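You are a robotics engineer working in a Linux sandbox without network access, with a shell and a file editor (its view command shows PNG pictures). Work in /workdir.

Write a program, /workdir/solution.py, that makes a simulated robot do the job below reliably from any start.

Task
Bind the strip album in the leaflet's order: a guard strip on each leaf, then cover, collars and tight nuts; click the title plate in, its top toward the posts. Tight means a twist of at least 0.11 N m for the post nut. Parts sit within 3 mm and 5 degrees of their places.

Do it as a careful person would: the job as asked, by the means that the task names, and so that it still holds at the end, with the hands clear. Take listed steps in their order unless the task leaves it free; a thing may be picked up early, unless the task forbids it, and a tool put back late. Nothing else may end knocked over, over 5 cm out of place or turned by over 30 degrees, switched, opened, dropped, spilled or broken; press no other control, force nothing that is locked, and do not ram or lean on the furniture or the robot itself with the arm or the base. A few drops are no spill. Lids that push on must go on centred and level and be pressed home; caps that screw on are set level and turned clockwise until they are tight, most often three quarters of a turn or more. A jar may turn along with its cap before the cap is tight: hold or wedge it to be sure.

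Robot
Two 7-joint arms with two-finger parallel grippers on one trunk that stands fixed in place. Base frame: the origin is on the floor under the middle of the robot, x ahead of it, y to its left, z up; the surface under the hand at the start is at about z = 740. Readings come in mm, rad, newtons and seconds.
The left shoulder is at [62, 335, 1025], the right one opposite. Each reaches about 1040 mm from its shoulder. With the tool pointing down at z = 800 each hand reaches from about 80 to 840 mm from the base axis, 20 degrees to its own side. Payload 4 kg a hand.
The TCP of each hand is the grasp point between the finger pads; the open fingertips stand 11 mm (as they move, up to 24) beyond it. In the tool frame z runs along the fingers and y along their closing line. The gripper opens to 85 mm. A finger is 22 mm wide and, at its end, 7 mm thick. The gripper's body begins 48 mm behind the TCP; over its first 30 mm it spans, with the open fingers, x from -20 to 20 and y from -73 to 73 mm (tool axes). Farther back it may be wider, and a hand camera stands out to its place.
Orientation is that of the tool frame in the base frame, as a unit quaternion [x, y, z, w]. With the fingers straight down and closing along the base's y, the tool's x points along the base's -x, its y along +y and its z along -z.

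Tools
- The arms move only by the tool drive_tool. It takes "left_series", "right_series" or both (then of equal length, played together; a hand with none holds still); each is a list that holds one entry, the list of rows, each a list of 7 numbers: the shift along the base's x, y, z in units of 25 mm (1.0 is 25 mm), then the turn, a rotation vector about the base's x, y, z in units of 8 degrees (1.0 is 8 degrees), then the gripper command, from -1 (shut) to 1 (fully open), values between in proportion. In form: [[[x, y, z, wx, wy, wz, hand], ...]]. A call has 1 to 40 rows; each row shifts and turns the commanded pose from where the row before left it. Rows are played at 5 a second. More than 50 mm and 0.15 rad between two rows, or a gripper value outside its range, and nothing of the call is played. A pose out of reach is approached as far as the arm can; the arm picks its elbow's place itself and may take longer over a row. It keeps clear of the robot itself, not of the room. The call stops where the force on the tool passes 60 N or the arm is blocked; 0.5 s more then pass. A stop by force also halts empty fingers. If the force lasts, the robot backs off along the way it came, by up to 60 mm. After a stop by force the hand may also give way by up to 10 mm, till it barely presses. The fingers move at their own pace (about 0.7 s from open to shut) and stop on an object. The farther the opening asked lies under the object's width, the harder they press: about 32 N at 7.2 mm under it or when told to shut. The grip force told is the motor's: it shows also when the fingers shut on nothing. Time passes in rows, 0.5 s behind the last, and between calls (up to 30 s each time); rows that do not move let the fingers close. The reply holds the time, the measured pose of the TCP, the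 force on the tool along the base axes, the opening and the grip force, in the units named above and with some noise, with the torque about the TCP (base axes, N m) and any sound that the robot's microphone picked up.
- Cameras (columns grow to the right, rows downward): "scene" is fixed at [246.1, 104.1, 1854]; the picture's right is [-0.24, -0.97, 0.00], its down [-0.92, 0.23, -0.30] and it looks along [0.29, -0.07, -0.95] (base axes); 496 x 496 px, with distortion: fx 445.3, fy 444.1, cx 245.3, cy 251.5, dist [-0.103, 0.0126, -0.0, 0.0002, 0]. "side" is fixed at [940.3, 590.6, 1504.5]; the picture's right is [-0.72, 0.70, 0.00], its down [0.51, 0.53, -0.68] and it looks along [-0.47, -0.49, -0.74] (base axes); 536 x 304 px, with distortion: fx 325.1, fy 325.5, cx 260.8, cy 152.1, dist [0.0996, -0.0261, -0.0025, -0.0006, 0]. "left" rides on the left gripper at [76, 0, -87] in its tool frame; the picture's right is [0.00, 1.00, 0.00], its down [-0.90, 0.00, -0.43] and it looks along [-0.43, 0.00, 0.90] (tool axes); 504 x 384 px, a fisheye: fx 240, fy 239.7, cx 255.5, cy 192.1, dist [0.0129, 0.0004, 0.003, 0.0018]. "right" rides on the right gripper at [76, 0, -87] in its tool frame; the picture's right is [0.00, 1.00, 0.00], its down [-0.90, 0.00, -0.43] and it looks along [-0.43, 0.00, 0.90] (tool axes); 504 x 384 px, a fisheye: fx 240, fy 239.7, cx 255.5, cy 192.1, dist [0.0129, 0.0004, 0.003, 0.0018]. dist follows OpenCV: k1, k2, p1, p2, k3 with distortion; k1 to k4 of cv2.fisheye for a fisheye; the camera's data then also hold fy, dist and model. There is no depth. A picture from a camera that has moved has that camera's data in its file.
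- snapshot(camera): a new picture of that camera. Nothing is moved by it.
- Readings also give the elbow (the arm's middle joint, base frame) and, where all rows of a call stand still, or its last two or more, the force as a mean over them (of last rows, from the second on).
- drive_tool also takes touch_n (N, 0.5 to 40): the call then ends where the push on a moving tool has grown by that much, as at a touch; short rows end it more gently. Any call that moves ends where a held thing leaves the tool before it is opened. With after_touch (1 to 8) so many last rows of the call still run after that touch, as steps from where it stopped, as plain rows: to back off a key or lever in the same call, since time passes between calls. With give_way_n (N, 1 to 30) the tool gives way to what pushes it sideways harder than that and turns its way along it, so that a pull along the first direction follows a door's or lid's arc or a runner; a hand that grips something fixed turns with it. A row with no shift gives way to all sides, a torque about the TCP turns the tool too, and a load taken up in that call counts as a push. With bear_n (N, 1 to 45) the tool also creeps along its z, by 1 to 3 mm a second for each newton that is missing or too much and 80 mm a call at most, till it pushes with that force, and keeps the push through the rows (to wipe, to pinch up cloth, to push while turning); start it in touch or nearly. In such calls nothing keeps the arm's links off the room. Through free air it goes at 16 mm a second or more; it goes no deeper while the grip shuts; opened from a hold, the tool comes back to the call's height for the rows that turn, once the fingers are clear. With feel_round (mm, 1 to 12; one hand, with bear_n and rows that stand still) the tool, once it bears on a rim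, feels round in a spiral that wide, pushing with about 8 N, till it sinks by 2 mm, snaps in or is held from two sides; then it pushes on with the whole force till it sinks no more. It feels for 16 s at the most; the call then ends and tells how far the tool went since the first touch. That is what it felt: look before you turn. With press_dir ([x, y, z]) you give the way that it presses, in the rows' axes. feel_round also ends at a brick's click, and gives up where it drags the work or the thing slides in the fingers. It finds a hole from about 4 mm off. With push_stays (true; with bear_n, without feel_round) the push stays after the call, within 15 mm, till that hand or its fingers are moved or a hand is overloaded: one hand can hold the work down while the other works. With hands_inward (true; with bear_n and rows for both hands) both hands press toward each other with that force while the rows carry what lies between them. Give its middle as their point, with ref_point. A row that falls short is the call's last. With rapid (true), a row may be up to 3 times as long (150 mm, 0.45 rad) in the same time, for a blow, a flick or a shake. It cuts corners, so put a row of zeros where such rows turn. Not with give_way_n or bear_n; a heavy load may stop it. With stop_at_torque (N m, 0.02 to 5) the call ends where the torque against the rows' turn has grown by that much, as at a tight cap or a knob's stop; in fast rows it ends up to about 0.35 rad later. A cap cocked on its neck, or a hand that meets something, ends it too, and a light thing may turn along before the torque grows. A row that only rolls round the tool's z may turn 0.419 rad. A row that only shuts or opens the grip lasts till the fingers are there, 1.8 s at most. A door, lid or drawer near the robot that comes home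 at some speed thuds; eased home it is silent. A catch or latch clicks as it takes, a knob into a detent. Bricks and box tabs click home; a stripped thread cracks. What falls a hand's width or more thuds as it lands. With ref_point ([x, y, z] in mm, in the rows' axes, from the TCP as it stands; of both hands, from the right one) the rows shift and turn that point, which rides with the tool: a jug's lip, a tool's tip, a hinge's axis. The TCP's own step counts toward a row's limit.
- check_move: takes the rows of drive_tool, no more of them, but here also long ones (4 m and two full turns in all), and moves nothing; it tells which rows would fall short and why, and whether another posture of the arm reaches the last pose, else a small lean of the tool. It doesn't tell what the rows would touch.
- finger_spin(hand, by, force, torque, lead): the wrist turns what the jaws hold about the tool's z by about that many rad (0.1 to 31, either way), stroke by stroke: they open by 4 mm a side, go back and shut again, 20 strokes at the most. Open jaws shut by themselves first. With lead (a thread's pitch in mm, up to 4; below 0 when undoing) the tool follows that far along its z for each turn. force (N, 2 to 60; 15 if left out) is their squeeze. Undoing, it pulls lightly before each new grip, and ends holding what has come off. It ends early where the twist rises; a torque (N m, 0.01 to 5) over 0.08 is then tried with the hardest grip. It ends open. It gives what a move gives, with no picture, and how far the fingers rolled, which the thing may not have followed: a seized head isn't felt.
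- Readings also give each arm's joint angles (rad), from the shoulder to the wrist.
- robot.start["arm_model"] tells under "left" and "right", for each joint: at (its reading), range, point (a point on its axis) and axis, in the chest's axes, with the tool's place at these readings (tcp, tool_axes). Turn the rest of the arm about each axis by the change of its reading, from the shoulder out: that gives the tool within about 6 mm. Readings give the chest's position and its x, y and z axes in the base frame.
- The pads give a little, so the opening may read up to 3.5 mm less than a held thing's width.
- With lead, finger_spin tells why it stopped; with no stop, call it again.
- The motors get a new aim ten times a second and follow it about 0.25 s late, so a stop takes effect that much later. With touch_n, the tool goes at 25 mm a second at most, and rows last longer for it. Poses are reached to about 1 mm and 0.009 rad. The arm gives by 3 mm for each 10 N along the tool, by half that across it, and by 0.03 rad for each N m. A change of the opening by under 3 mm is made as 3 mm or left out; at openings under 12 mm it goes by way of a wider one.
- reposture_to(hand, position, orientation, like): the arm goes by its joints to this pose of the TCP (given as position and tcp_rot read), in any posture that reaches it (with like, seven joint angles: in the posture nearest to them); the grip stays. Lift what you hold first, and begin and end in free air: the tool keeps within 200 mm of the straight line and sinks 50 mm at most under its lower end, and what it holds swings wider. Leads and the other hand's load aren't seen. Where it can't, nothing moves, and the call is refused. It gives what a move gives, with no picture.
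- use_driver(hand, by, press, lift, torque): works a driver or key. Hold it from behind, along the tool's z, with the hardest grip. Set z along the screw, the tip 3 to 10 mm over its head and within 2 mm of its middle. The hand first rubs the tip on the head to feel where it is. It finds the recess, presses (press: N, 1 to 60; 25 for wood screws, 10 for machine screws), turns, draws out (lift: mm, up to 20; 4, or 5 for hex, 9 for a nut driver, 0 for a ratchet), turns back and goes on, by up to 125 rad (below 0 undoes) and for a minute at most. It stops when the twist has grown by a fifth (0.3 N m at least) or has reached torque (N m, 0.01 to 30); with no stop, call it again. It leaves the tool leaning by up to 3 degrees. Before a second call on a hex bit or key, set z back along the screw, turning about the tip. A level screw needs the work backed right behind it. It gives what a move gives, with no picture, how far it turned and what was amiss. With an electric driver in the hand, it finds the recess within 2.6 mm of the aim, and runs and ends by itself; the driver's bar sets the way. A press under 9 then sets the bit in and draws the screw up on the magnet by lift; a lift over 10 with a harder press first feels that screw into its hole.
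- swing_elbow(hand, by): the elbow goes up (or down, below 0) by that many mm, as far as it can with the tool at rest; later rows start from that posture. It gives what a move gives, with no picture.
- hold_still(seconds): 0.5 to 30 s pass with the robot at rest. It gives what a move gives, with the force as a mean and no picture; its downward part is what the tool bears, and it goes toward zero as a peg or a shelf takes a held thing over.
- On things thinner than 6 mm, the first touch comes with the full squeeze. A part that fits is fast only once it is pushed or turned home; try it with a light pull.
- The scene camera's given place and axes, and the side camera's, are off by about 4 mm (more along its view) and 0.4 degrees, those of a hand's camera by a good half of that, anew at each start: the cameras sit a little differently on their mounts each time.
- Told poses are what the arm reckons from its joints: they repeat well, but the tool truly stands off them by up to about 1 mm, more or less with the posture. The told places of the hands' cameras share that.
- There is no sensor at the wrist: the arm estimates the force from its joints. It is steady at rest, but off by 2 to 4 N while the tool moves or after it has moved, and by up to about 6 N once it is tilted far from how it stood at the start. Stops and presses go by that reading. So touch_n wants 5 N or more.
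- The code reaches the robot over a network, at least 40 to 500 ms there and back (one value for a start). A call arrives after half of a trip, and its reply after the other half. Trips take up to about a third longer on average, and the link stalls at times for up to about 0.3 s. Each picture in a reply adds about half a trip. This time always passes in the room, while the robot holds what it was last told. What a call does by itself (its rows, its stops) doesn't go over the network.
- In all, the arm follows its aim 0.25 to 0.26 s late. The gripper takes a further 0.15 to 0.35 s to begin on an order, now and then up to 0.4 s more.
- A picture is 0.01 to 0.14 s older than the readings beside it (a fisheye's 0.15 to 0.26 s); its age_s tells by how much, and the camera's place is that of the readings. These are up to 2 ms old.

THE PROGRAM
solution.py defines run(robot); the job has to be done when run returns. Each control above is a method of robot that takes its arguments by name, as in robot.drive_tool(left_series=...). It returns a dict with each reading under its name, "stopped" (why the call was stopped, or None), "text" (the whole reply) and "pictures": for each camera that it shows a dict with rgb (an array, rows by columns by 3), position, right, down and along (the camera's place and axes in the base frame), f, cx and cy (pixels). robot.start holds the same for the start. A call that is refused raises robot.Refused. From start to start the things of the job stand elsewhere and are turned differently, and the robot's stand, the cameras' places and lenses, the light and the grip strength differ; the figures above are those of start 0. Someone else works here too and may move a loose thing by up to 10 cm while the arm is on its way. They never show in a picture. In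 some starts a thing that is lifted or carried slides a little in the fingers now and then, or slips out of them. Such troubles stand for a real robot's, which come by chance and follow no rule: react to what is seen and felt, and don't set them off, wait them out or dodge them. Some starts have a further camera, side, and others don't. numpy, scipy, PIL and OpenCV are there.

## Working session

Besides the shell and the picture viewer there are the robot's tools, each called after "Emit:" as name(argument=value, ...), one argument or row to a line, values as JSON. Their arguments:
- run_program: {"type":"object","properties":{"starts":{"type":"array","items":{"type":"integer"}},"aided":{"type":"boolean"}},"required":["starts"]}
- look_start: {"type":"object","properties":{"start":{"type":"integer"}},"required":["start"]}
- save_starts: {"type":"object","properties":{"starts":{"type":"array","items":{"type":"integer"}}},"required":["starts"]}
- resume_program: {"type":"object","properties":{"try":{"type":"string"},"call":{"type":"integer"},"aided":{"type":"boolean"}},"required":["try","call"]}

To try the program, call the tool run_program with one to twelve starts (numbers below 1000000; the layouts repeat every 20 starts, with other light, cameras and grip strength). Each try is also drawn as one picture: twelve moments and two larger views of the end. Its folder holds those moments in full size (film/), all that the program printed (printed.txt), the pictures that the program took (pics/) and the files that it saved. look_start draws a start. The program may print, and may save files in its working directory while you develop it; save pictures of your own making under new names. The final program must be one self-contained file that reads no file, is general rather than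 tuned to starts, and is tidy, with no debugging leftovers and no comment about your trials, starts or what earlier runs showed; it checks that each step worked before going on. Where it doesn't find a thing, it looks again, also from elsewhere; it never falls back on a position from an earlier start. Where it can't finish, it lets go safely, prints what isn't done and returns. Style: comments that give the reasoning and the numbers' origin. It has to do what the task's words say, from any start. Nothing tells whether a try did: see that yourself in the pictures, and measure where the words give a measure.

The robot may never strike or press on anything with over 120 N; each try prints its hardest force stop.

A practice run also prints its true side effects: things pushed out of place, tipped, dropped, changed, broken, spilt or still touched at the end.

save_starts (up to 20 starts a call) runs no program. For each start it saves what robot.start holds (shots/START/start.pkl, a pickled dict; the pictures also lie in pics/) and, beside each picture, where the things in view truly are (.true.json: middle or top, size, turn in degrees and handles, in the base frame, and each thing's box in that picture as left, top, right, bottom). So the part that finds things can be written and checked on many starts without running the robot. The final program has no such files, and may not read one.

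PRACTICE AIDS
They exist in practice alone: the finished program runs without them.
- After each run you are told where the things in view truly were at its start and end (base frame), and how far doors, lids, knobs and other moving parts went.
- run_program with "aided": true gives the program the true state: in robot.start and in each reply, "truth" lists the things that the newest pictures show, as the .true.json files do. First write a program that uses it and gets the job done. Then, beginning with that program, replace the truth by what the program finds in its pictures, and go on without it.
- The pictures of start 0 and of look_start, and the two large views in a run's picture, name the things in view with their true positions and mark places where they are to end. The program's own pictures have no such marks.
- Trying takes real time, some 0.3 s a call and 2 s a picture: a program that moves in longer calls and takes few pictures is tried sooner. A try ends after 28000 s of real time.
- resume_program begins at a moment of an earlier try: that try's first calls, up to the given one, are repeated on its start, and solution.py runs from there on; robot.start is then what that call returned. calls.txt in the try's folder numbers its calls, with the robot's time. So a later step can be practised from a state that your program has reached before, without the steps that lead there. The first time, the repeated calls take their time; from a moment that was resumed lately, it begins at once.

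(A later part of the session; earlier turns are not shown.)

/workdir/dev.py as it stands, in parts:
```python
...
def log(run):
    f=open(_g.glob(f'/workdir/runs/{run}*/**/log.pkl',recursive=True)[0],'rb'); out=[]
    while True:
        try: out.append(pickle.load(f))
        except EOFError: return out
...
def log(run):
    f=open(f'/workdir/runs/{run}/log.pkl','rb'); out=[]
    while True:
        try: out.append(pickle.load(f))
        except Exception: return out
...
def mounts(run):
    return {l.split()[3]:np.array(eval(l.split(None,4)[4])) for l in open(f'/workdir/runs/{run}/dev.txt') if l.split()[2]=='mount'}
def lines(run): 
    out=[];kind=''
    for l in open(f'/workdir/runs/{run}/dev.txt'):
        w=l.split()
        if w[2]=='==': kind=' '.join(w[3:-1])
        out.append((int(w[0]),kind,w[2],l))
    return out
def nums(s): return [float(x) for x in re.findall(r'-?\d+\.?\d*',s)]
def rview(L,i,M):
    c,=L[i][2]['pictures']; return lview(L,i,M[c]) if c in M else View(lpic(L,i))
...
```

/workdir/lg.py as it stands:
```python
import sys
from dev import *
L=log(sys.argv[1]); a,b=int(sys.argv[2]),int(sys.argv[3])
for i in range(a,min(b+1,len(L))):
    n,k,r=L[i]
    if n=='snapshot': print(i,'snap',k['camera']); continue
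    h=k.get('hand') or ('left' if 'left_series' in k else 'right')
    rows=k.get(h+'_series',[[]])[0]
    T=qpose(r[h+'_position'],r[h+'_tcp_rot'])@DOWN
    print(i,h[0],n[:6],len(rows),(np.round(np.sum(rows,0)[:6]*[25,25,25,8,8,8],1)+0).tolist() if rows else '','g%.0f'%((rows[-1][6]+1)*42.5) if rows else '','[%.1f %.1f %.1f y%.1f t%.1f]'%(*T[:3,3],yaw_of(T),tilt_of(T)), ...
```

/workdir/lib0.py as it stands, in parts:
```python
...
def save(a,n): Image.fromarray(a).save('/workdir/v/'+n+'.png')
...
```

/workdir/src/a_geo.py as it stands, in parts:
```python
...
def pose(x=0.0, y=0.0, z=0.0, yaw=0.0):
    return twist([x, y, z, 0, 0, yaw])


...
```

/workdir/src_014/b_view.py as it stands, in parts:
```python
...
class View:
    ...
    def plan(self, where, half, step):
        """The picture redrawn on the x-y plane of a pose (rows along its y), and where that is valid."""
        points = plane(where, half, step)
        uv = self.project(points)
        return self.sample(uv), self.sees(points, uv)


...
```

Emit:
resume_program(
  try="021_start14",
  call=121,
  aided=true,
)

```text
start 14: the program ran to its end; ended at 329 s after 15 calls; force stops 0; side effects: none; picture: runs/022_start14/film.png
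truly, at the start (base frame, mm): album back board middle [526.0, 11.0, 773.0], turned -152.0 degrees; yellow album leaf middle [567.0, -155.0, 753.0], turned -90.0 degrees; guard strip middle [424.0, 415.0, 752.0], turned -92.0 degrees; blue album leaf middle [398.0, 214.0, 753.0], turned -87.0 degrees; guard strip middle [469.0, 413.0, 752.0], turned -92.0 degrees; red album leaf middle [480.0, -155.0, 753.0], turned -90.0 degrees; guard strip middle [514.0, 411.0, 752.0], turned -92.0 degrees; green album leaf middle [572.0, 222.0, 753.0], turned -87.0 degrees; guard strip middle [559.0, 409.0, 752.0], turned -92.0 degrees; orange album leaf middle [393.0, -155.0, 753.0], turned -90.0 degrees; guard strip middle [604.0, 407.0, 752.0], turned -92.0 degrees; purple album leaf middle [485.0, 218.0, 753.0], turned -87.0 degrees; guard strip middle [649.0, 405.0, 752.0], turned -92.0 degrees; album cover middle [487.0, -375.0, 753.0], turned -115.0 degrees; post collar middle [605.0, -267.0, 743.0], turned -36.0 degrees; post collar middle [401.0, 42.0, 743.0], turned 10.0 degrees
truly, at the end (base frame, mm): album back board middle [524.0, 10.0, 773.0], turned -152.0 degrees; yellow album leaf middle [524.0, 9.0, 751.0], turned -152.0 degrees; guard strip middle [533.0, -8.0, 752.0], turned 28.0 degrees; blue album leaf middle [523.0, 9.0, 757.0], turned -152.0 degrees; guard strip middle [469.0, 413.0, 752.0], turned -92.0 degrees; red album leaf middle [524.0, 10.0, 763.0], turned -152.0 degrees; guard strip middle [533.0, -8.0, 758.0], turned 28.0 degrees; green album leaf middle [572.0, 222.0, 753.0], turned -87.0 degrees; guard strip middle [559.0, 409.0, 752.0], turned -92.0 degrees; orange album leaf middle [393.0, -155.0, 753.0], turned -90.0 degrees; guard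 strip middle [604.0, 407.0, 752.0], turned -92.0 degrees; purple album leaf middle [485.0, 218.0, 753.0], turned -87.0 degrees; guard strip middle [649.0, 405.0, 752.0], turned -92.0 degrees; album cover middle [487.0, -375.0, 753.0], turned -115.0 degrees; post collar middle [605.0, -267.0, 743.0], turned -36.0 degrees; post collar middle [401.0, 42.0, 743.0], turned 10.0 degrees
```

```bash
cd /workdir; d=$(ls -d runs/* | tail -1); echo $d; tail -12 $d/dev.txt | cut -c1-150; python lg.py ${d#runs/} 122 136 | cut -c1-200
```

```text
runs/x020_start151
9 31s   astray left [-7.3 -2.1 -0.2  0.2 -0.2 -1.5]
10 32s   astray left [-7.8 -0.9 -0.1  0.1 -0.2 -1. ]
```

```bash
cd /workdir && mv runs/x020_start151 /tmp/; cat > last.sh <<'E'
#!/bin/bash
cd /workdir; d=$(ls runs | tail -1); echo $d; awk -v a=$1 '$1>=a' runs/$d/dev.txt | cut -c1-${3:-150}; [ -n "$2" ] && python lg.py $d $1 $2 | cut -c1-200; true
E
chmod +x last.sh; ./last.sh 122 136
```

```text
022_start14
123 305s   feel right [0.2 -0.1 0.4 0.0 0.2 -0.0] False
124 306s   grip right red leaf 55.5 [-0.2 0.0 -11.9 0.0 0.0 0.0]
126 310s   load [-0.4 0.2 -0.1 -1.5 -0.3 0.1] 0.88 55.5
126 310s   measure guard strip [533.3 -8.1 756.1 y-151.8 t0.0] 0.95 111
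126 310s   track [-0.8 0.5 0.1 0.0 0.0 0.4] posts [-0.3 0.0 -0.0 0.0 0.0 -0.1] 0.91 92
128 313s   load [0.1 -0.0 -4.4 -1.6 0.2 0.0] 0.92 56.1
131 316s   load [-0.2 0.0 -0.1 -0.3 -0.2 -0.0] 0.83 56.1
131 316s   entered 60.2
132 322s   wriggle [0.2 -0.5 1.2 0.1 0.2 -0.1]
133 325s   feel right [0.0 -0.4 1.1 0.2 0.2 -0.1] False
135 328s   astray right [ 0.   0.5  2.2 -0.1 -0.1  0.1]
122 r drive_ 2 [0.1, 0.0, -24.8, 0.1, 0.0, 0.0] g69 [479.7 -155.5 783.0 y-90.0 t0.1] [-0.1, -0.1, 0.0] -0.28 gap 68.7 0.1    
123 r drive_ 7 [0.3, 0.1, -21.9, 0.0, 0.0, 0.0] g69 [480.3 -155.5 761.8 y-89.9 t0.2] [-0.4, -0.4, 2.4] -0.08 gap 68.7 0.0    
124 r drive_ 2 [0.0, 0.0, 0.0, 0.0, 0.0, 0.0] g48 [480.5 -155.4 762.1 y-89.9 t0.1] [-0.4, -0.2, 2.6] -0.03 gap 55.5 26.4    
125 r drive_ 15 [91.4, 72.0, 68.0, 0.0, 0.0, -62.2] g48 [571.4 -83.1 829.7 y-151.8 t0.0] [-0.2, 0.0, 1.6] -0.02 gap 55.5 25.9    
126 snap right
127 r drive_ 8 [-48.4, 93.0, -7.0, -1.2, -0.9, 0.0] g48 [522.6 9.6 822.4 y-152.1 t1.4] [-0.6, -0.3, 2.7] -0.07 gap 56.1 26.8    
128 snap right
129 r drive_ 2 [0.2, 0.5, 1.9, -1.5, -0.5, 0.0] g48 [523.2 10.2 824.3 y-152.1 t3.2] [-0.9, -0.5, 1.0] -0.18 gap 56.1 26.4    
130 r drive_ 5 [0.0, 0.0, -8.0, 0.0, 0.1, 0.0] g48 [523.2 10.4 816.6 y-152.1 t3.3] [-0.1, -1.1, 1.5] -0.11 gap 56.1 26.1    
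131 snap right
132 r drive_ 21 [0.0, 0.0, -5.0, 0.0, 0.0, 0.0] g48 [522.8 10.6 812.5 y-152.1 t3.2] [1.2, -0.7, 1.4] -0.22 gap 56.1 26.5    
133 r drive_ 11 [0.0, 0.0, -29.9, 0.0, 0.0, 0.0] g48 [523.0 10.6 782.5 y-152.1 t3.3] [-0.4, 1.4, 0.1] -0.03 gap 56.1 26.2    
134 r drive_ 2 [0.0, 0.0, 0.0, 0.0, 0.0, 0.0] g69 [523.0 10.5 782.6 y-152.1 t3.3] [-0.4, 1.5, 0.3] -0.03 gap 68.7 0.0    
135 r drive_ 3 [0.0, 0.0, 68.6, 0.0, 0.0, 0.0] g69 [523.4 9.9 852.2 y-152.0 t2.9] [-1.2, 0.6, -0.9] -0.07 gap 68.7 0.0    
136 r drive_ 2 [-0.2, 0.3, -2.2, 0.0, -0.1, -0.1] g69 [522.5 10.5 849.1 y-152.0 t3.1] [-0.5, -0.3, 1.5] -0.03 gap 68.7 0.0    
```

```bash
cd /workdir && python - <<'E'
from dev import *
ims=[]
for run in ('021_start1','021_start7','021_start116'):
    L=log(run); M=mounts(run); ln=lines(run)
    cov=[l for i,k,w,l in ln if k=='cover' and w=='agree'][0]; c=nums(cov.split('agree')[1]); C=pose(*c[:2],750,c[3])
    i=[i for i,k,w,l in ln if k=='title plate' and w=='measure'][0]
    v=rview(L,i,M); im=v.plan(C@pose(0,-40),(50,90),0.2)[0].astype(np.uint8).copy()
    for x in range(-30,31,10): im[::6,int(250+x*5)]=(0,255,255)
    for y in (-29,29): im[int(450+(y+40)*5),::6]=(255,0,255)
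    ims.append(im[::-1])
    if run[-2:]=='t1':
        cov=[l for i,k,w,l in ln if k=='red leaf' and w=='agree'][0]; c=nums(cov.split('agree')[1]); C=pose(*c[:2],750,c[3])
        i=[i for i,k,w,l in ln if k=='orange leaf' and w=='measure'][0]
        v=rview(L,i,M); im=v.plan(C@pose(0,40),(50,90),0.2)[0].astype(np.uint8).copy()
        for x in range(-40,41,10): im[::6,int(250+x*5)]=(0,255,255)
        ims.append(im[::-1])
save(np.hstack(ims),'a')
E
```

```text
(no output)
```

View /workdir/v/a.png

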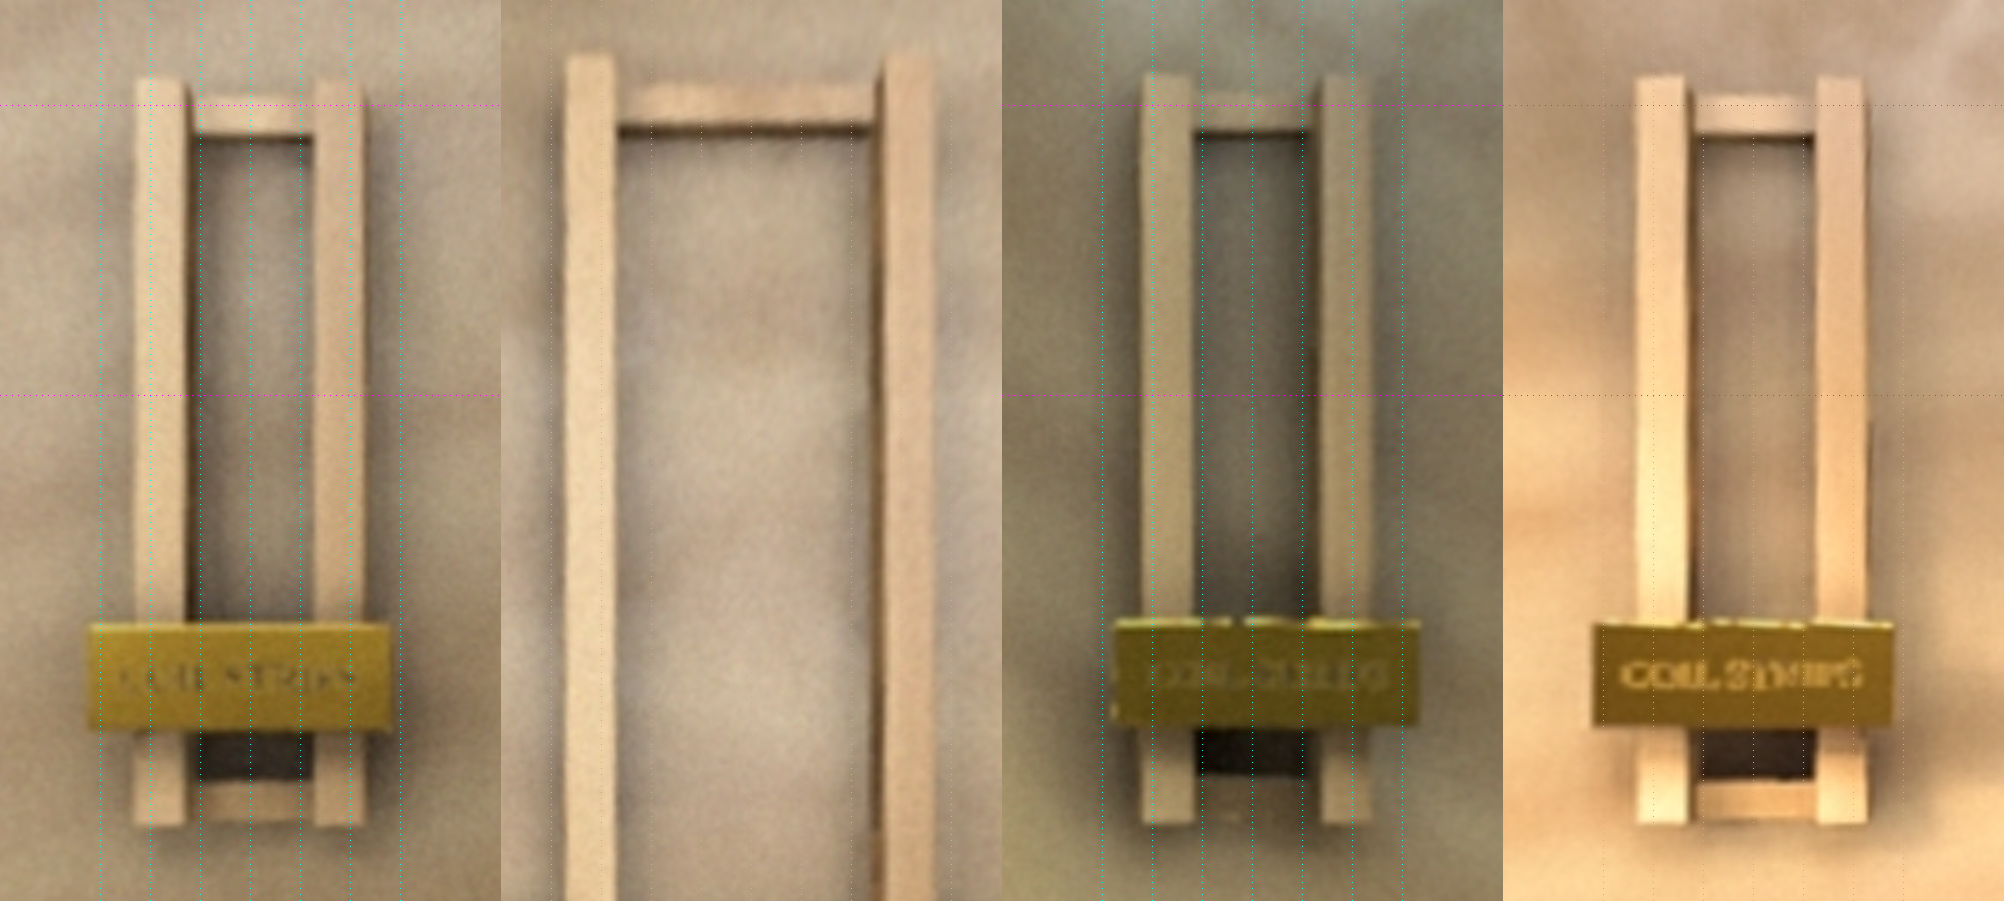

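```bash
cd /workdir && for s in 116 1 7; do echo "--- $s"; grep -E "quarter|rise nut" runs/021_start$s/dev.txt | cut -c1-130 | awk '{ if ($3=="quarter") printf "q%s:%s(%s) ", $4,$5,$15; else print " rise",$7,$11 }'; done; python lg.py 021_start171 433 470 | cut -c1-150; python - <<'E'
from dev import *
for s in (171,19):
    L=log(f'021_start{s}'); last=None
    for i,(n,k,r) in enumerate(L):
        for t in r.get('truth',[]):
            if 'back' in t['name'] and (t['centre'],t['yaw'])!=last and i>380: last=(t['centre'],t['yaw']); print(s,i,last,end='; ')
    print()
E
```

```text
--- 116
 rise 3.4 0.8
q0:0.1(-0.17) q1:0.0(-0.15) q2:0.1(-0.2) q3:0.2(-0.11) q0:0.0(-0.23) q1:0.2(-0.18) q2:0.2(0.0) q3:0.4(-0.14) q0:0.2(-0.04) q1:0.1(-0.19) q2:0.3(-0.1) q3:0.1(-0.16) q0:0.4(-0.22) q1:0.1(-0.15) q2:0.0(-0.22) q3:3.0(-0.15) q0:4.2(-0.04)  rise -0.6 0.75
 rise 3.9 0.8
q0:0.3(-0.06) q1:0.2(-0.07) q2:0.4(0.01) q3:0.2(0.08) q0:0.3(0.1) q1:0.3(-0.14) q2:0.2(-0.05) q3:0.3(0.04) q0:0.1(0.06) q1:0.2(-0.11) q2:0.2(0.09) q3:2.1(0.06) q0:3.6(0.19)  rise -0.1 0.75
--- 1
 rise 4.3 0.8
q0:2.5(0.07) q0:1.8(0.04)  rise 2.0 0.6
 rise 4.2 0.95
q0:0.8(0.03) q1:0.1(0.03) q2:0.2(0.13) q3:0.2(-0.03) q0:0.4(0.15) q1:0.4(0.02) q2:0.4(0.0) q3:0.2(0.09) q0:0.4(0.08) q1:0.0(-0.04) q2:0.2(-0.02) q3:2.2(0.03) q0:4.2(0.14)  rise -0.7 0.78
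--- 7
 rise 5.1 0.9
q0:0.2(-0.1) q1:0.2(0.02) q2:0.2(-0.05) q3:0.3(-0.06) q0:0.1(0.05) q1:0.3(0.28) q2:0.3(-0.04) q3:2.0(0.17) q0:4.1(0.23)  rise 0.7 0.92
 rise 7.3 1.0
q0:0.5(-0.07) q1:0.1(-0.13) q2:0.2(0.05) q3:0.2(-0.01) q0:0.0(-0.04) q1:0.3(-0.14) q2:0.2(-0.31) q3:2.1(-0.05) q0:4.1(0.09)  rise 1.9 0.88
433 r drive_ 28 [0.2, -2.6, -6.8, 0.0, 0.0, 179.0] g30 [381.1 -41.3 844.0 y0.5 t0.1] [-0.4, 2.5, -1.8] -0.28 gap 30.3 0.0    
434 r drive_ 5 [0.1, 0.1, -15.1, 0.0, 0.0, 0.1] g30 [381.0 -41.2 829.3 y0.3 t0.1] [-0.7, 1.1, -1.8] -0.17 gap 30.3 0.0    
435 r drive_ 2 [0.0, 0.0, 0.0, 0.0, 0.0, 0.0] g30 [381.2 -41.1 829.5 y0.3 t0.1] [-0.7, 1.1, -1.9] -0.15 gap 30.3 0.1    
436 r drive_ 2 [0.0, 0.0, 0.0, 0.0, 0.0, 0.0] g18 [380.8 -41.1 829.7 y0.7 t0.3] [-1.3, 2.6, -2.1] -0.34 gap 20.4 9.0    
437 r drive_ 15 [0.1, 0.0, -0.9, 0.0, 0.0, -275.9] g18 [380.8 -40.7 827.8 y84.6 t0.2] [-1.9, 1.7, -1.9] -0.2 gap 20.4 8.3    
438 r drive_ 2 [0.0, 0.0, 0.0, 0.0, 0.0, 0.0] g30 [381.0 -40.7 828.2 y84.6 t0.2] [-1.8, 2.2, -2.0] -0.24 gap 30.0 0.1    
439 r drive_ 13 [0.0, 0.0, 0.0, 0.0, 0.0, 276.0] g30 [381.3 -40.6 828.3 y0.7 t0.4] [-1.8, 2.4, 0.2] -0.11 gap 30.0 0.0    
440 r drive_ 2 [0.0, 0.0, 0.0, 0.0, 0.0, 0.0] g18 [381.1 -40.8 828.6 y0.6 t0.3] [-1.9, 2.4, 0.5] -0.09 gap 20.4 8.9    
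441 r drive_ 15 [0.1, -0.2, -0.7, 0.0, -0.1, -276.0] g18 [380.9 -40.7 828.1 y84.7 t0.2] [0.4, 0.4, -2.6] -0.18 gap 20.4 8.3    
442 r drive_ 2 [0.0, 0.0, 0.0, 0.0, 0.0, 0.0] g30 [381.1 -41.3 827.5 y84.7 t0.1] [0.7, 0.4, -2.0] -0.22 gap 30.0 0.0    
443 r drive_ 13 [0.0, 0.0, 0.0, 0.0, 0.0, 276.0] g30 [381.4 -41.4 827.9 y0.8 t0.3] [-0.6, 2.0, -2.0] -0.11 gap 30.0 0.0    
444 r drive_ 2 [0.0, 0.0, 0.0, 0.0, 0.0, 0.0] g18 [381.2 -41.5 827.7 y0.7 t0.4] [0.1, -0.2, -1.7] -0.08 gap 20.4 8.6    
445 r drive_ 15 [0.0, 0.1, -0.8, 0.0, -0.1, -276.1] g18 [381.0 -41.0 827.2 y84.8 t0.0] [-0.6, 3.3, -3.1] -0.12 gap 20.4 8.7    
446 r drive_ 2 [0.0, 0.0, 0.0, 0.0, 0.0, 0.0] g30 [381.0 -41.5 826.6 y84.8 t0.0] [0.3, 2.6, -3.1] -0.12 gap 30.0 0.0    
447 r drive_ 13 [0.0, 0.0, 0.0, 0.0, 0.0, 276.0] g30 [381.2 -40.9 826.9 y0.9 t0.4] [-1.9, 2.1, -1.8] -0.14 gap 30.0 0.0    
448 r drive_ 2 [0.0, 0.0, 0.0, 0.0, 0.0, 0.0] g18 [381.5 -41.4 826.9 y0.8 t0.4] [-1.0, 1.3, -3.3] -0.27 gap 20.4 8.3    
449 r drive_ 15 [0.1, -0.1, -0.7, 0.0, -0.1, -276.1] g18 [381.6 -40.8 825.4 y84.5 t0.0] [-1.6, 1.5, -3.3] -0.17 gap 20.4 8.2    
450 r drive_ 2 [0.0, 0.0, 0.0, 0.0, 0.0, 0.0] g30 [381.6 -40.7 826.5 y84.6 t0.0] [-1.2, 2.4, -3.3] -0.08 gap 30.0 0.0    
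451 r drive_ 13 [0.0, 0.0, 0.0, 0.0, 0.0, 276.0] g30 [381.4 -41.1 826.0 y0.6 t0.3] [-0.9, 2.7, -4.0] -0.25 gap 30.0 0.0    
452 r drive_ 2 [0.0, 0.0, 0.0, 0.0, 0.0, 0.0] g0 [381.5 -41.7 826.0 y0.5 t0.4] [-0.4, 0.9, -3.1] -0.16 gap 20.4 30.8    
453 r drive_ 3 [0.0, 0.0, -7.0, 0.0, 0.1, 0.0] g0 [381.5 -41.6 825.6 y0.5 t0.5] [-2.2, -1.4, 10.9] -0.21 gap 20.4 30.7    
454 r drive_ 4 [0.0, 0.0, 0.0, 0.0, 0.0, -69.0] g0 [381.6 -41.5 823.6 y-68.4 t0.1] [-3.1, 0.8, 6.4] -0.19 gap 20.4 30.9    
455 r drive_ 2 [0.0, 0.0, 4.5, 0.0, 0.0, 0.0] g0 [381.6 -41.4 823.7 y-68.4 t0.1] [-0.8, 3.3, -3.9] -0.19 gap 20.4 31.0    
456 r drive_ 2 [0.0, 0.0, 0.0, 0.0, 0.0, 0.0] g30 [381.7 -41.4 823.7 y-68.4 t0.1] [-0.6, 4.0, -4.0] -0.21 gap 30.3 0.0    
457 r drive_ 10 [0.0, 0.0, 1.9, 0.0, 0.0, 69.0] g30 [381.2 -41.1 825.4 y0.6 t0.2] [-0.6, 3.0, -3.0] -0.27 gap 30.3 0.0    
458 r drive_ 2 [0.0, 0.0, 0.0, 0.0, 0.0, 0.0] g0 [381.2 -41.1 825.5 y0.5 t0.1] [-0.7, 2.9, -2.9] -0.25 gap 20.7 30.7    
459 r drive_ 3 [0.1, 0.0, -7.0, 0.0, 0.0, 0.0] g0 [381.2 -41.1 825.4 y0.5 t0.2] [-3.5, -0.2, 12.1] -0.27 gap 20.7 31.0    
460 r drive_ 4 [0.0, 0.0, 0.0, 0.0, 0.0, -69.0] g0 [381.7 -40.9 824.0 y-68.2 t0.3] [-1.6, 0.3, 7.7] -0.16 gap 20.4 30.7    
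461 r drive_ 4 [0.0, 0.0, 0.0, 0.0, 0.0, -69.0] g0 [382.0 -40.8 823.6 y-137.2 t0.4] [-2.5, -0.7, 9.3] -0.26 gap 20.4 30.3    
462 r drive_ 4 [0.0, 0.0, 0.0, 0.0, 0.0, -69.0] g0 [382.2 -41.0 823.2 y153.8 t0.4] [-1.5, 1.6, 8.9] -0.12 gap 20.4 31.3    
463 r drive_ 4 [0.0, 0.0, 0.0, 0.0, 0.0, -69.0] g0 [382.1 -41.0 822.9 y84.7 t0.3] [-2.3, 1.7, 5.8] -0.15 gap 20.4 31.1    
464 r drive_ 2 [0.0, 0.0, 4.4, 0.0, 0.0, 0.0] g0 [382.2 -41.0 823.0 y84.7 t0.3] [-0.4, 2.8, -2.8] -0.15 gap 20.4 31.2    
465 r drive_ 2 [0.0, 0.0, 0.0, 0.0, 0.0, 0.0] g30 [382.2 -41.0 823.0 y84.7 t0.3] [-0.5, 2.7, -2.9] -0.17 gap 30.3 0.1    
466 r drive_ 36 [0.0, 0.0, 2.0, 0.0, 0.0, 276.0] g30 [382.2 -40.8 826.5 y0.9 t0.1] [-1.1, 3.4, -4.1] -0.2 gap 30.3 0.0    
467 r drive_ 2 [-0.7, -0.3, -1.6, 0.0, -0.1, -0.3] g30 [381.0 -41.3 824.8 y0.3 t0.1] [-1.5, 2.9, -3.4] -0.15 gap 30.3 0.0    
468 r drive_ 2 [0.0, 0.0, 0.0, 0.0, 0.0, 0.0] g0 [381.0 -40.8 825.0 y0.5 t0.2] [-1.4, 4.0, -2.7] -0.2 gap 20.4 30.9    
469 r drive_ 3 [0.2, 0.1, -7.0, 0.0, 0.0, 0.1] g0 [381.0 -40.8 824.8 y0.3 t0.1] [-4.4, 0.2, 12.3] -0.21 gap 20.4 30.6    
470 r drive_ 4 [0.0, 0.0, 0.0, 0.0, 0.0, -69.0] g0 [381.9 -40.0 824.2 y-68.4 t0.1] [-1.2, 2.7, 9.5] -0.25 gap 20.4 30.5    
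171 381 ([400.0, 13.0, 773.0], 92.0); 171 426 ([398.0, 12.0, 773.0], 92.0); 171 427 ([399.0, 11.0, 773.0], 92.0); 171 428 ([399.0, 11.0, 774.0], 92.0); 171 429 ([399.0, 10.0, 773.0], 92.0); 171 441 ([399.0, 9.0, 775.0], 92.0); 171 442 ([399.0, 8.0, 773.0], 92.0); 171 444 ([399.0, 9.0, 773.0], 92.0); 171 445 ([399.0, 9.0, 775.0], 92.0); 171 446 ([399.0, 8.0, 773.0], 92.0); 171 448 ([399.0, 10.0, 773.0], 92.0); 171 449 ([400.0, 9.0, 774.0], 92.0); 171 450 ([400.0, 9.0, 773.0], 92.0); 171 454 ([400.0, 10.0, 773.0], 92.0); 171 475 ([399.0, 10.0, 773.0], 92.0); 171 479 ([400.0, 10.0, 773.0], 92.0); 171 486 ([400.0, 9.0, 773.0], 92.0); 171 488 ([408.0, 5.0, 773.0], 83.0); 171 490 ([408.0, 6.0, 773.0], 82.0); 171 512 ([407.0, 6.0, 773.0], 82.0); 171 526 ([407.0, 7.0, 774.0], 82.0); 171 527 ([406.0, 7.0, 773.0], 82.0); 171 529 ([407.0, 7.0, 773.0], 82.0); 171 530 ([406.0, 7.0, 774.0], 82.0); 171 531 ([406.0, 7.0, 773.0], 82.0); 171 534 ([406.0, 7.0, 774.0], 82.0); 171 535 ([406.0, 7.0, 773.0], 82.0); 171 538 ([405.0, 7.0, 774.0], 81.0); 171 539 ([405.0, 7.0, 773.0], 81.0); 171 541 ([406.0, 7.0, 773.0], 81.0); 171 552 ([406.0, 6.0, 773.0], 81.0); 171 553 ([406.0, 7.0, 773.0], 81.0); 171 556 ([405.0, 7.0, 773.0], 82.0); 171 557 ([406.0, 7.0, 773.0], 81.0); 171 558 ([406.0, 6.0, 773.0], 81.0); 171 562 ([406.0, 7.0, 773.0], 81.0); 171 566 ([399.0, 5.0, 773.0], 73.0); 171 568 ([399.0, 5.0, 773.0], 72.0); 171 596 ([399.0, 5.0, 773.0], 73.0); 171 600 ([400.0, 5.0, 773.0], 73.0); 171 602 ([400.0, 4.0, 773.0], 73.0); 171 630 ([400.0, 4.0, 773.0], 74.0); 171 643 ([400.0, 4.0, 773.0], 73.0); 171 660 ([400.0, 4.0, 773.0], 72.0); 171 664 ([399.0, 4.0, 773.0], 72.0); 171 670 ([399.0, 3.0, 775.0], 71.0); 171 671 ([397.0, 4.0, 773.0], 70.0); 171 717 ([397.0, 4.0, 773.0], 71.0); 171 722 ([398.0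, 4.0, 773.0], 71.0); 171 725 ([397.0, 4.0, 773.0], 71.0); 171 732 ([397.0, 4.0, 773.0], 70.0); 171 753 ([397.0, 4.0, 773.0], 69.0); 171 755 ([396.0, 4.0, 773.0], 69.0); 171 757 ([395.0, 5.0, 775.0], 68.0); 171 758 ([396.0, 6.0, 773.0], 68.0); 
19 381 ([476.0, -81.0, 773.0], -38.0); 19 404 ([475.0, -81.0, 773.0], -38.0); 19 405 ([476.0, -81.0, 773.0], -38.0); 19 406 ([475.0, -82.0, 773.0], -39.0); 19 416 ([476.0, -82.0, 773.0], -40.0); 19 417 ([477.0, -83.0, 773.0], -40.0); 19 420 ([477.0, -83.0, 774.0], -39.0); 19 421 ([477.0, -83.0, 773.0], -39.0); 19 424 ([477.0, -82.0, 774.0], -39.0); 19 425 ([477.0, -82.0, 773.0], -39.0); 19 427 ([477.0, -83.0, 773.0], -40.0); 19 452 ([476.0, -83.0, 773.0], -40.0); 19 455 ([477.0, -83.0, 773.0], -40.0); 19 466 ([489.0, -64.0, 773.0], -64.0); 19 467 ([488.0, -64.0, 773.0], -64.0); 19 472 ([509.0, -49.0, 773.0], -91.0); 19 473 ([508.0, -49.0, 773.0], -91.0); 19 508 ([507.0, -49.0, 773.0], -90.0); 19 509 ([507.0, -50.0, 773.0], -91.0); 19 519 ([508.0, -50.0, 773.0], -91.0); 19 522 ([507.0, -50.0, 773.0], -91.0); 19 523 ([508.0, -50.0, 774.0], -91.0); 19 524 ([508.0, -49.0, 773.0], -91.0); 19 526 ([507.0, -49.0, 773.0], -90.0); 19 527 ([507.0, -50.0, 774.0], -91.0); 19 528 ([508.0, -50.0, 773.0], -91.0); 19 530 ([507.0, -50.0, 773.0], -91.0); 19 531 ([507.0, -50.0, 774.0], -91.0); 19 532 ([508.0, -50.0, 773.0], -91.0); 19 535 ([507.0, -51.0, 773.0], -91.0); 19 536 ([508.0, -51.0, 773.0], -91.0); 19 538 ([507.0, -50.0, 773.0], -91.0); 19 540 ([507.0, -51.0, 773.0], -91.0); 19 590 ([507.0, -51.0, 773.0], -92.0); 19 592 ([507.0, -52.0, 773.0], -92.0); 19 600 ([508.0, -52.0, 773.0], -92.0); 19 608 ([507.0, -52.0, 773.0], -92.0); 19 613 ([507.0, -52.0, 773.0], -91.0); 19 639 ([507.0, -51.0, 773.0], -91.0); 19 645 ([507.0, -51.0, 773.0], -92.0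); 19 652 ([508.0, -51.0, 773.0], -92.0); 19 660 ([508.0, -51.0, 773.0], -93.0); 19 663 ([509.0, -52.0, 773.0], -94.0); 19 689 ([508.0, -51.0, 773.0], -93.0); 19 690 ([508.0, -52.0, 773.0], -93.0); 19 692 ([509.0, -52.0, 773.0], -93.0); 19 701 ([509.0, -53.0, 773.0], -93.0); 19 708 ([510.0, -53.0, 773.0], -93.0); 19 737 ([510.0, -53.0, 773.0], -94.0); 19 739 ([509.0, -53.0, 773.0], -94.0); 19 749 ([507.0, -52.0, 773.0], -95.0); 
```

```bash
cd /workdir && ls && wc -l src/* && cat build.sh x.sh ed.py && cat src/a_geo.py src/b_view.py
```

```text
COL.pkl
FAR.pkl
LOAD.pkl
M.npy
MT.pkl
NUT.pkl
PL.pkl
SURV.pkl
TAKEN.pkl
TR.pkl
all.txt
base0.py
build.sh
dev.py
ed.py
found.pkl
last.sh
lg.py
lib0.py
meas.py
mksurv.py
par.pkl
pics
plates.pkl
plates2.pkl
probe.py
runs
sh.py
shots
solution.py
src
src_014
src_old
st.py
start0
t1.py
t10.py
t11.py
t12.py
t13.py
t14.py
t15.py
t16.py
t17.py
t18.py
t19.py
t2.py
t20.py
t21.py
t22.py
t23.py
t24.py
t25.py
t26.py
t27.py
t28.py
t29.py
t3.py
t30.py
t31.py
t32.py
t33.py
t34.py
t35.py
t36.py
t4.py
t40.py
t41.py
t42.py
t43.py
t44.py
t5.py
t6.py
t7.py
t8.py
t9.py
v
x.sh
x1.py
x2.py
x3.py
x4.py
x5.py
x6.py
x7.py
   91 src/a_geo.py
  123 src/b_view.py
  168 src/c_edges.py
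   87 src/d_parts.py
  191 src/d_sight.py
  207 src/e_arm.py
   49 src/f_album.py
  344 src/g_bench.py
  375 src/h_job.py
   49 src/z_dev.py
 1684 total
#!/bin/bash
cd /workdir
if [ "$1" = final ]; then cat src/[a-y]_*.py | grep -v '# DEV$' > solution.py; else cat src/[a-y]_*.py src/z_dev.py > solution.py; fi
python -c "import ast;ast.parse(open('solution.py').read())" && wc -l solution.py
#!/bin/bash
# build with an experiment appended
cd /workdir; ./build.sh; cat >> solution.py
def sub(f,a,b):
    s=open('src/'+f).read(); assert s.count(a)==1,(f,a,s.count(a)); open('src/'+f,'w').write(s.replace(a,b))
def between(f,a,b,new):
    s=open('src/'+f).read(); i=s.index(a); j=s.index(b,i) if b else len(s); open('src/'+f,'w').write(s[:i]+new+s[j:])
"""Binds the strip album: leaves and guard strips, cover, title plate, collars and nuts."""
import copy
import itertools
from collections import Counter
from contextlib import suppress
from functools import partial

import cv2
import numpy as np
from scipy.optimize import linear_sum_assignment
from scipy.spatial.transform import Rotation

# Lengths are in mm and angles in degrees. A pose is a 4 x 4 matrix in the base frame.
TABLE = 740.0
RAIL = 10.0
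POSTS = ((-50.0, 20.0), (50.0, 20.0))
POST_R, SHOULDER, POST_TOP = 2.5, 57.5, 65.5
HOLE_R = 3.2
UP = np.array([0.0, 0.0, 1.0])


# ---------------------------------------------------------------- poses

def pose(x=0.0, y=0.0, z=0.0, yaw=0.0):
    return twist([x, y, z, 0, 0, yaw])


def twist(six):
    """The pose given by a shift and a rotation vector."""
    out = np.eye(4)
    out[:3, :3] = cv2.Rodrigues(np.radians(np.array(six[3:], float)))[0]
    out[:3, 3] = six[:3]
    return out


def untwist(t):
    return np.r_[t[:3, 3], Rotation.from_matrix(t[:3, :3]).as_rotvec(degrees=True)]


def inv(t):
    return np.linalg.inv(t)


def apply(t, points):
    return np.asarray(points, float) @ t[:3, :3].T + t[:3, 3]


def wrap(angle):
    return (angle + 180.0) % 360.0 - 180.0


def yaw_of(t):
    """Taken from the y axis, which stays level when a part or the tool pitches."""
    return np.degrees(np.arctan2(-t[0, 1], t[1, 1]))


def tilt_of(t):
    return np.degrees(np.arccos(min(1.0, abs(t[2, 2]))))


def at_height(t, z):
    out = t.copy()
    out[2, 3] = z
    return out


def levelled(t, z=None):
    return pose(*t[:2, 3], t[2, 3] if z is None else z, yaw_of(t))


def apart(a, b):
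    return np.hypot(*(a[:2, 3] - b[:2, 3]))


def plane(where, half, step):
    """A grid of points on the x-y plane of a pose, with its rows along y."""
    nx, ny = (int(round(h / step)) for h in half)
    y, x = np.mgrid[-ny:ny + 1, -nx:nx + 1] * float(step)
    return apply(where, np.dstack([x, y, 0 * x]))


def outside(points, where, size):
    """How far points are from a box that stands centred on a pose; negative inside it.
    A size without a height gives the distance from the footprint."""
    local = apply(inv(where), points) - (0, 0, size[-1] / 2)
    over = np.abs(local[..., :len(size)]) - np.array(size) / 2
    return np.linalg.norm(np.maximum(over, 0), axis=-1) + np.minimum(over.max(-1), 0)


DOWN = twist([0, 0, 0, 0, 180, 0])
FLIP = pose(yaw=180)


# ---------------------------------------------------------------- pictures

def reach(gap):
    """How far the fingertips stand beyond the TCP. They swing on 57.5 mm links:
    11 mm when open, 20 at a gap of 56 and 24.5 when nearly shut."""
    return np.sqrt(57.5 ** 2 - (gap / 2 - 5.6) ** 2) - 33.0


class View:
    """A picture with its camera's geometry."""

    def __init__(self, picture):
        self.rgb = np.asarray(picture["rgb"], np.float32)
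        self.focal = np.array([picture["f"], picture.get("fy", picture["f"])])
        self.centre = np.array([picture["cx"], picture["cy"]])
        self.dist = np.r_[np.asarray(picture.get("dist", []), float), np.zeros(5)]
        self.fisheye = picture.get("model") == "fisheye"
        axes = np.array([picture["right"], picture["down"], picture["along"]], float).T
        self.pose = twist([*picture["position"], *Rotation.from_matrix(axes).as_rotvec(degrees=True)])
        self.hand, self.blockers = None, []
        self.clear = np.zeros(self.rgb.shape[:2], np.uint8)
        self.clear[3:-3, 3:-3] = 1

    def project(self, points, camera=None):
        c = apply(inv(self.pose if camera is None else camera), points)
        k = self.dist
        if self.fisheye:
            r = np.hypot(c[..., 0], c[..., 1]) + 1e-9
            t = np.arctan2(r, c[..., 2])
            q = t * t
            xy = c[..., :2] * (t * (1 + q * (k[0] + q * (k[1] + q * (k[2] + q * k[3])))) / r)[..., None]
        else:
            a, b = np.moveaxis(np.clip(c[..., :2] / np.maximum(c[..., 2:], 1.0), -1.3, 1.3), -1, 0)
            q = a * a + b * b
            s = 1 + q * (k[0] + q * (k[1] + q * k[4]))
            xy = np.stack([a * s + 2 * k[2] * a * b + k[3] * (q + 2 * a * a),
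                           b * s + 2 * k[3] * a * b + k[2] * (q + 2 * b * b)], -1)
        return xy * self.focal + self.centre

    def ride(self, hand, mount, gap):
        """Puts the camera on a hand and masks the gripper and the fisheye's dark corners."""
        self.hand, self.pose = hand, hand @ mount
        rows, cols = self.clear.shape
        v, u = np.mgrid[:rows, :cols]
        self.clear[np.hypot(u - self.centre[0], v - self.centre[1]) > 1.08 * self.focal[0]] = 0
        tip, y = reach(gap), gap / 2
        solids = [[(12, y - .7, tip + 1), (12, y + 8.5, tip + 1), (12, y - .7, tip - 39), (12, y + 20, tip - 39)],
                  [(15, y + 3, tip - 36), (15, y + 39, tip - 41), (15, 76, -56), (15, 60, -80), (15, 12, -80)],
                  [(20, y + 1, tip - 42), (20, y + 16, tip - 42), (20, 6, -80), (20, 22, -80)],
                  [(22, 0, -53), (22, 40, -53), (38, 0, -84), (38, 40, -84)]]
        for solid, side in itertools.product(solids, (1, -1)):
            corners = [(s * a, side * b, c) for a, b, c in solid for s in (1, -1)]
            hull = cv2.convexHull(self.project(apply(hand @ DOWN, corners)).round().astype(np.int32))
            cv2.fillConvexPoly(self.clear, hull, 0)
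        return self

    def toned(self, tone):
        """The view in shades of grey, as given by one of the tone functions."""
        out = copy.copy(self)
        out.rgb = np.dstack([np.clip(tone(*np.moveaxis(self.rgb, 2, 0)), 0, 255)] * 3)
        return out

    def sample(self, uv):
        flat = uv.reshape(len(uv), -1, 2).astype(np.float32)
        colour = cv2.remap(self.rgb, flat[..., 0], flat[..., 1], cv2.INTER_CUBIC)
        return np.clip(colour, 0, 255).reshape(*uv.shape[:-1], 3)

    def sees(self, points, uv=None):
        """Which points are in the picture and not behind the gripper or a known box."""
        uv = self.project(points) if uv is None else uv
        pixel = np.clip(uv.round().astype(int), 0, np.array(self.clear.shape[::-1]) - 1)
        ok = self.clear[pixel[..., 1], pixel[..., 0]] > 0
        for where, size in self.blockers:
            ok &= ~behind_box(apply(inv(where), points), apply(inv(where), self.pose[:3, 3]), size, 1.2)
        return ok

    def plan(self, where, half, step):
        """The picture redrawn on the x-y plane of a pose (rows along its y), and where that is valid."""
        points = plane(where, half, step)
        uv = self.project(points)
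        return self.sample(uv), self.sees(points, uv)


def behind_box(points, eye, size, margin):
    """Whether a box that stands centred on z = 0 lies between the points and the eye."""
    high = np.array([size[0] / 2 + margin, size[1] / 2 + margin, size[2]])
    ray = eye - points + 1e-9
    a, b = (high * (-1, -1, 0) - points) / ray, (high - points) / ray
    leaves = np.maximum(a, b).min(-1)
    return (np.minimum(a, b).max(-1) < leaves) & (leaves > 0)


def brass(red, green, blue):
    """Brass mirrors the room, so its brightness is patchy, but its lack of blue is even."""
    return 300 * (1.3 * green - 0.3 * red - blue) / (green + 20)


def white(red, green, blue):
    """White differs most from wood in blue, which is also the last colour to wash out."""
    return blue


def black(red, green, blue):
    """Black plastic shines grey at some angles, so it is told by being neither bright nor warm."""
    return 200 - 0.4 * red - 0.8 * (red - blue)


def paper(red, green, blue):
    """Paper in shade is no brighter than the wood, but it is less warm."""
    return 400 * blue / (red + 20) - 150


def chroma(red, green, blue):
    """Colour without brightness: the logarithms of red and of blue over green."""
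    return np.stack([np.log((red + 8) / (green + 8)), np.log((blue + 8) / (green + 8))], -1)


def toward(colour):
    """The tone that rises from the table's wood toward a colour."""
    a, b = map(float, np.array(colour) / np.hypot(*colour))
    return lambda red, green, blue: 80 + a * (red - green) + b * (blue - green)
```

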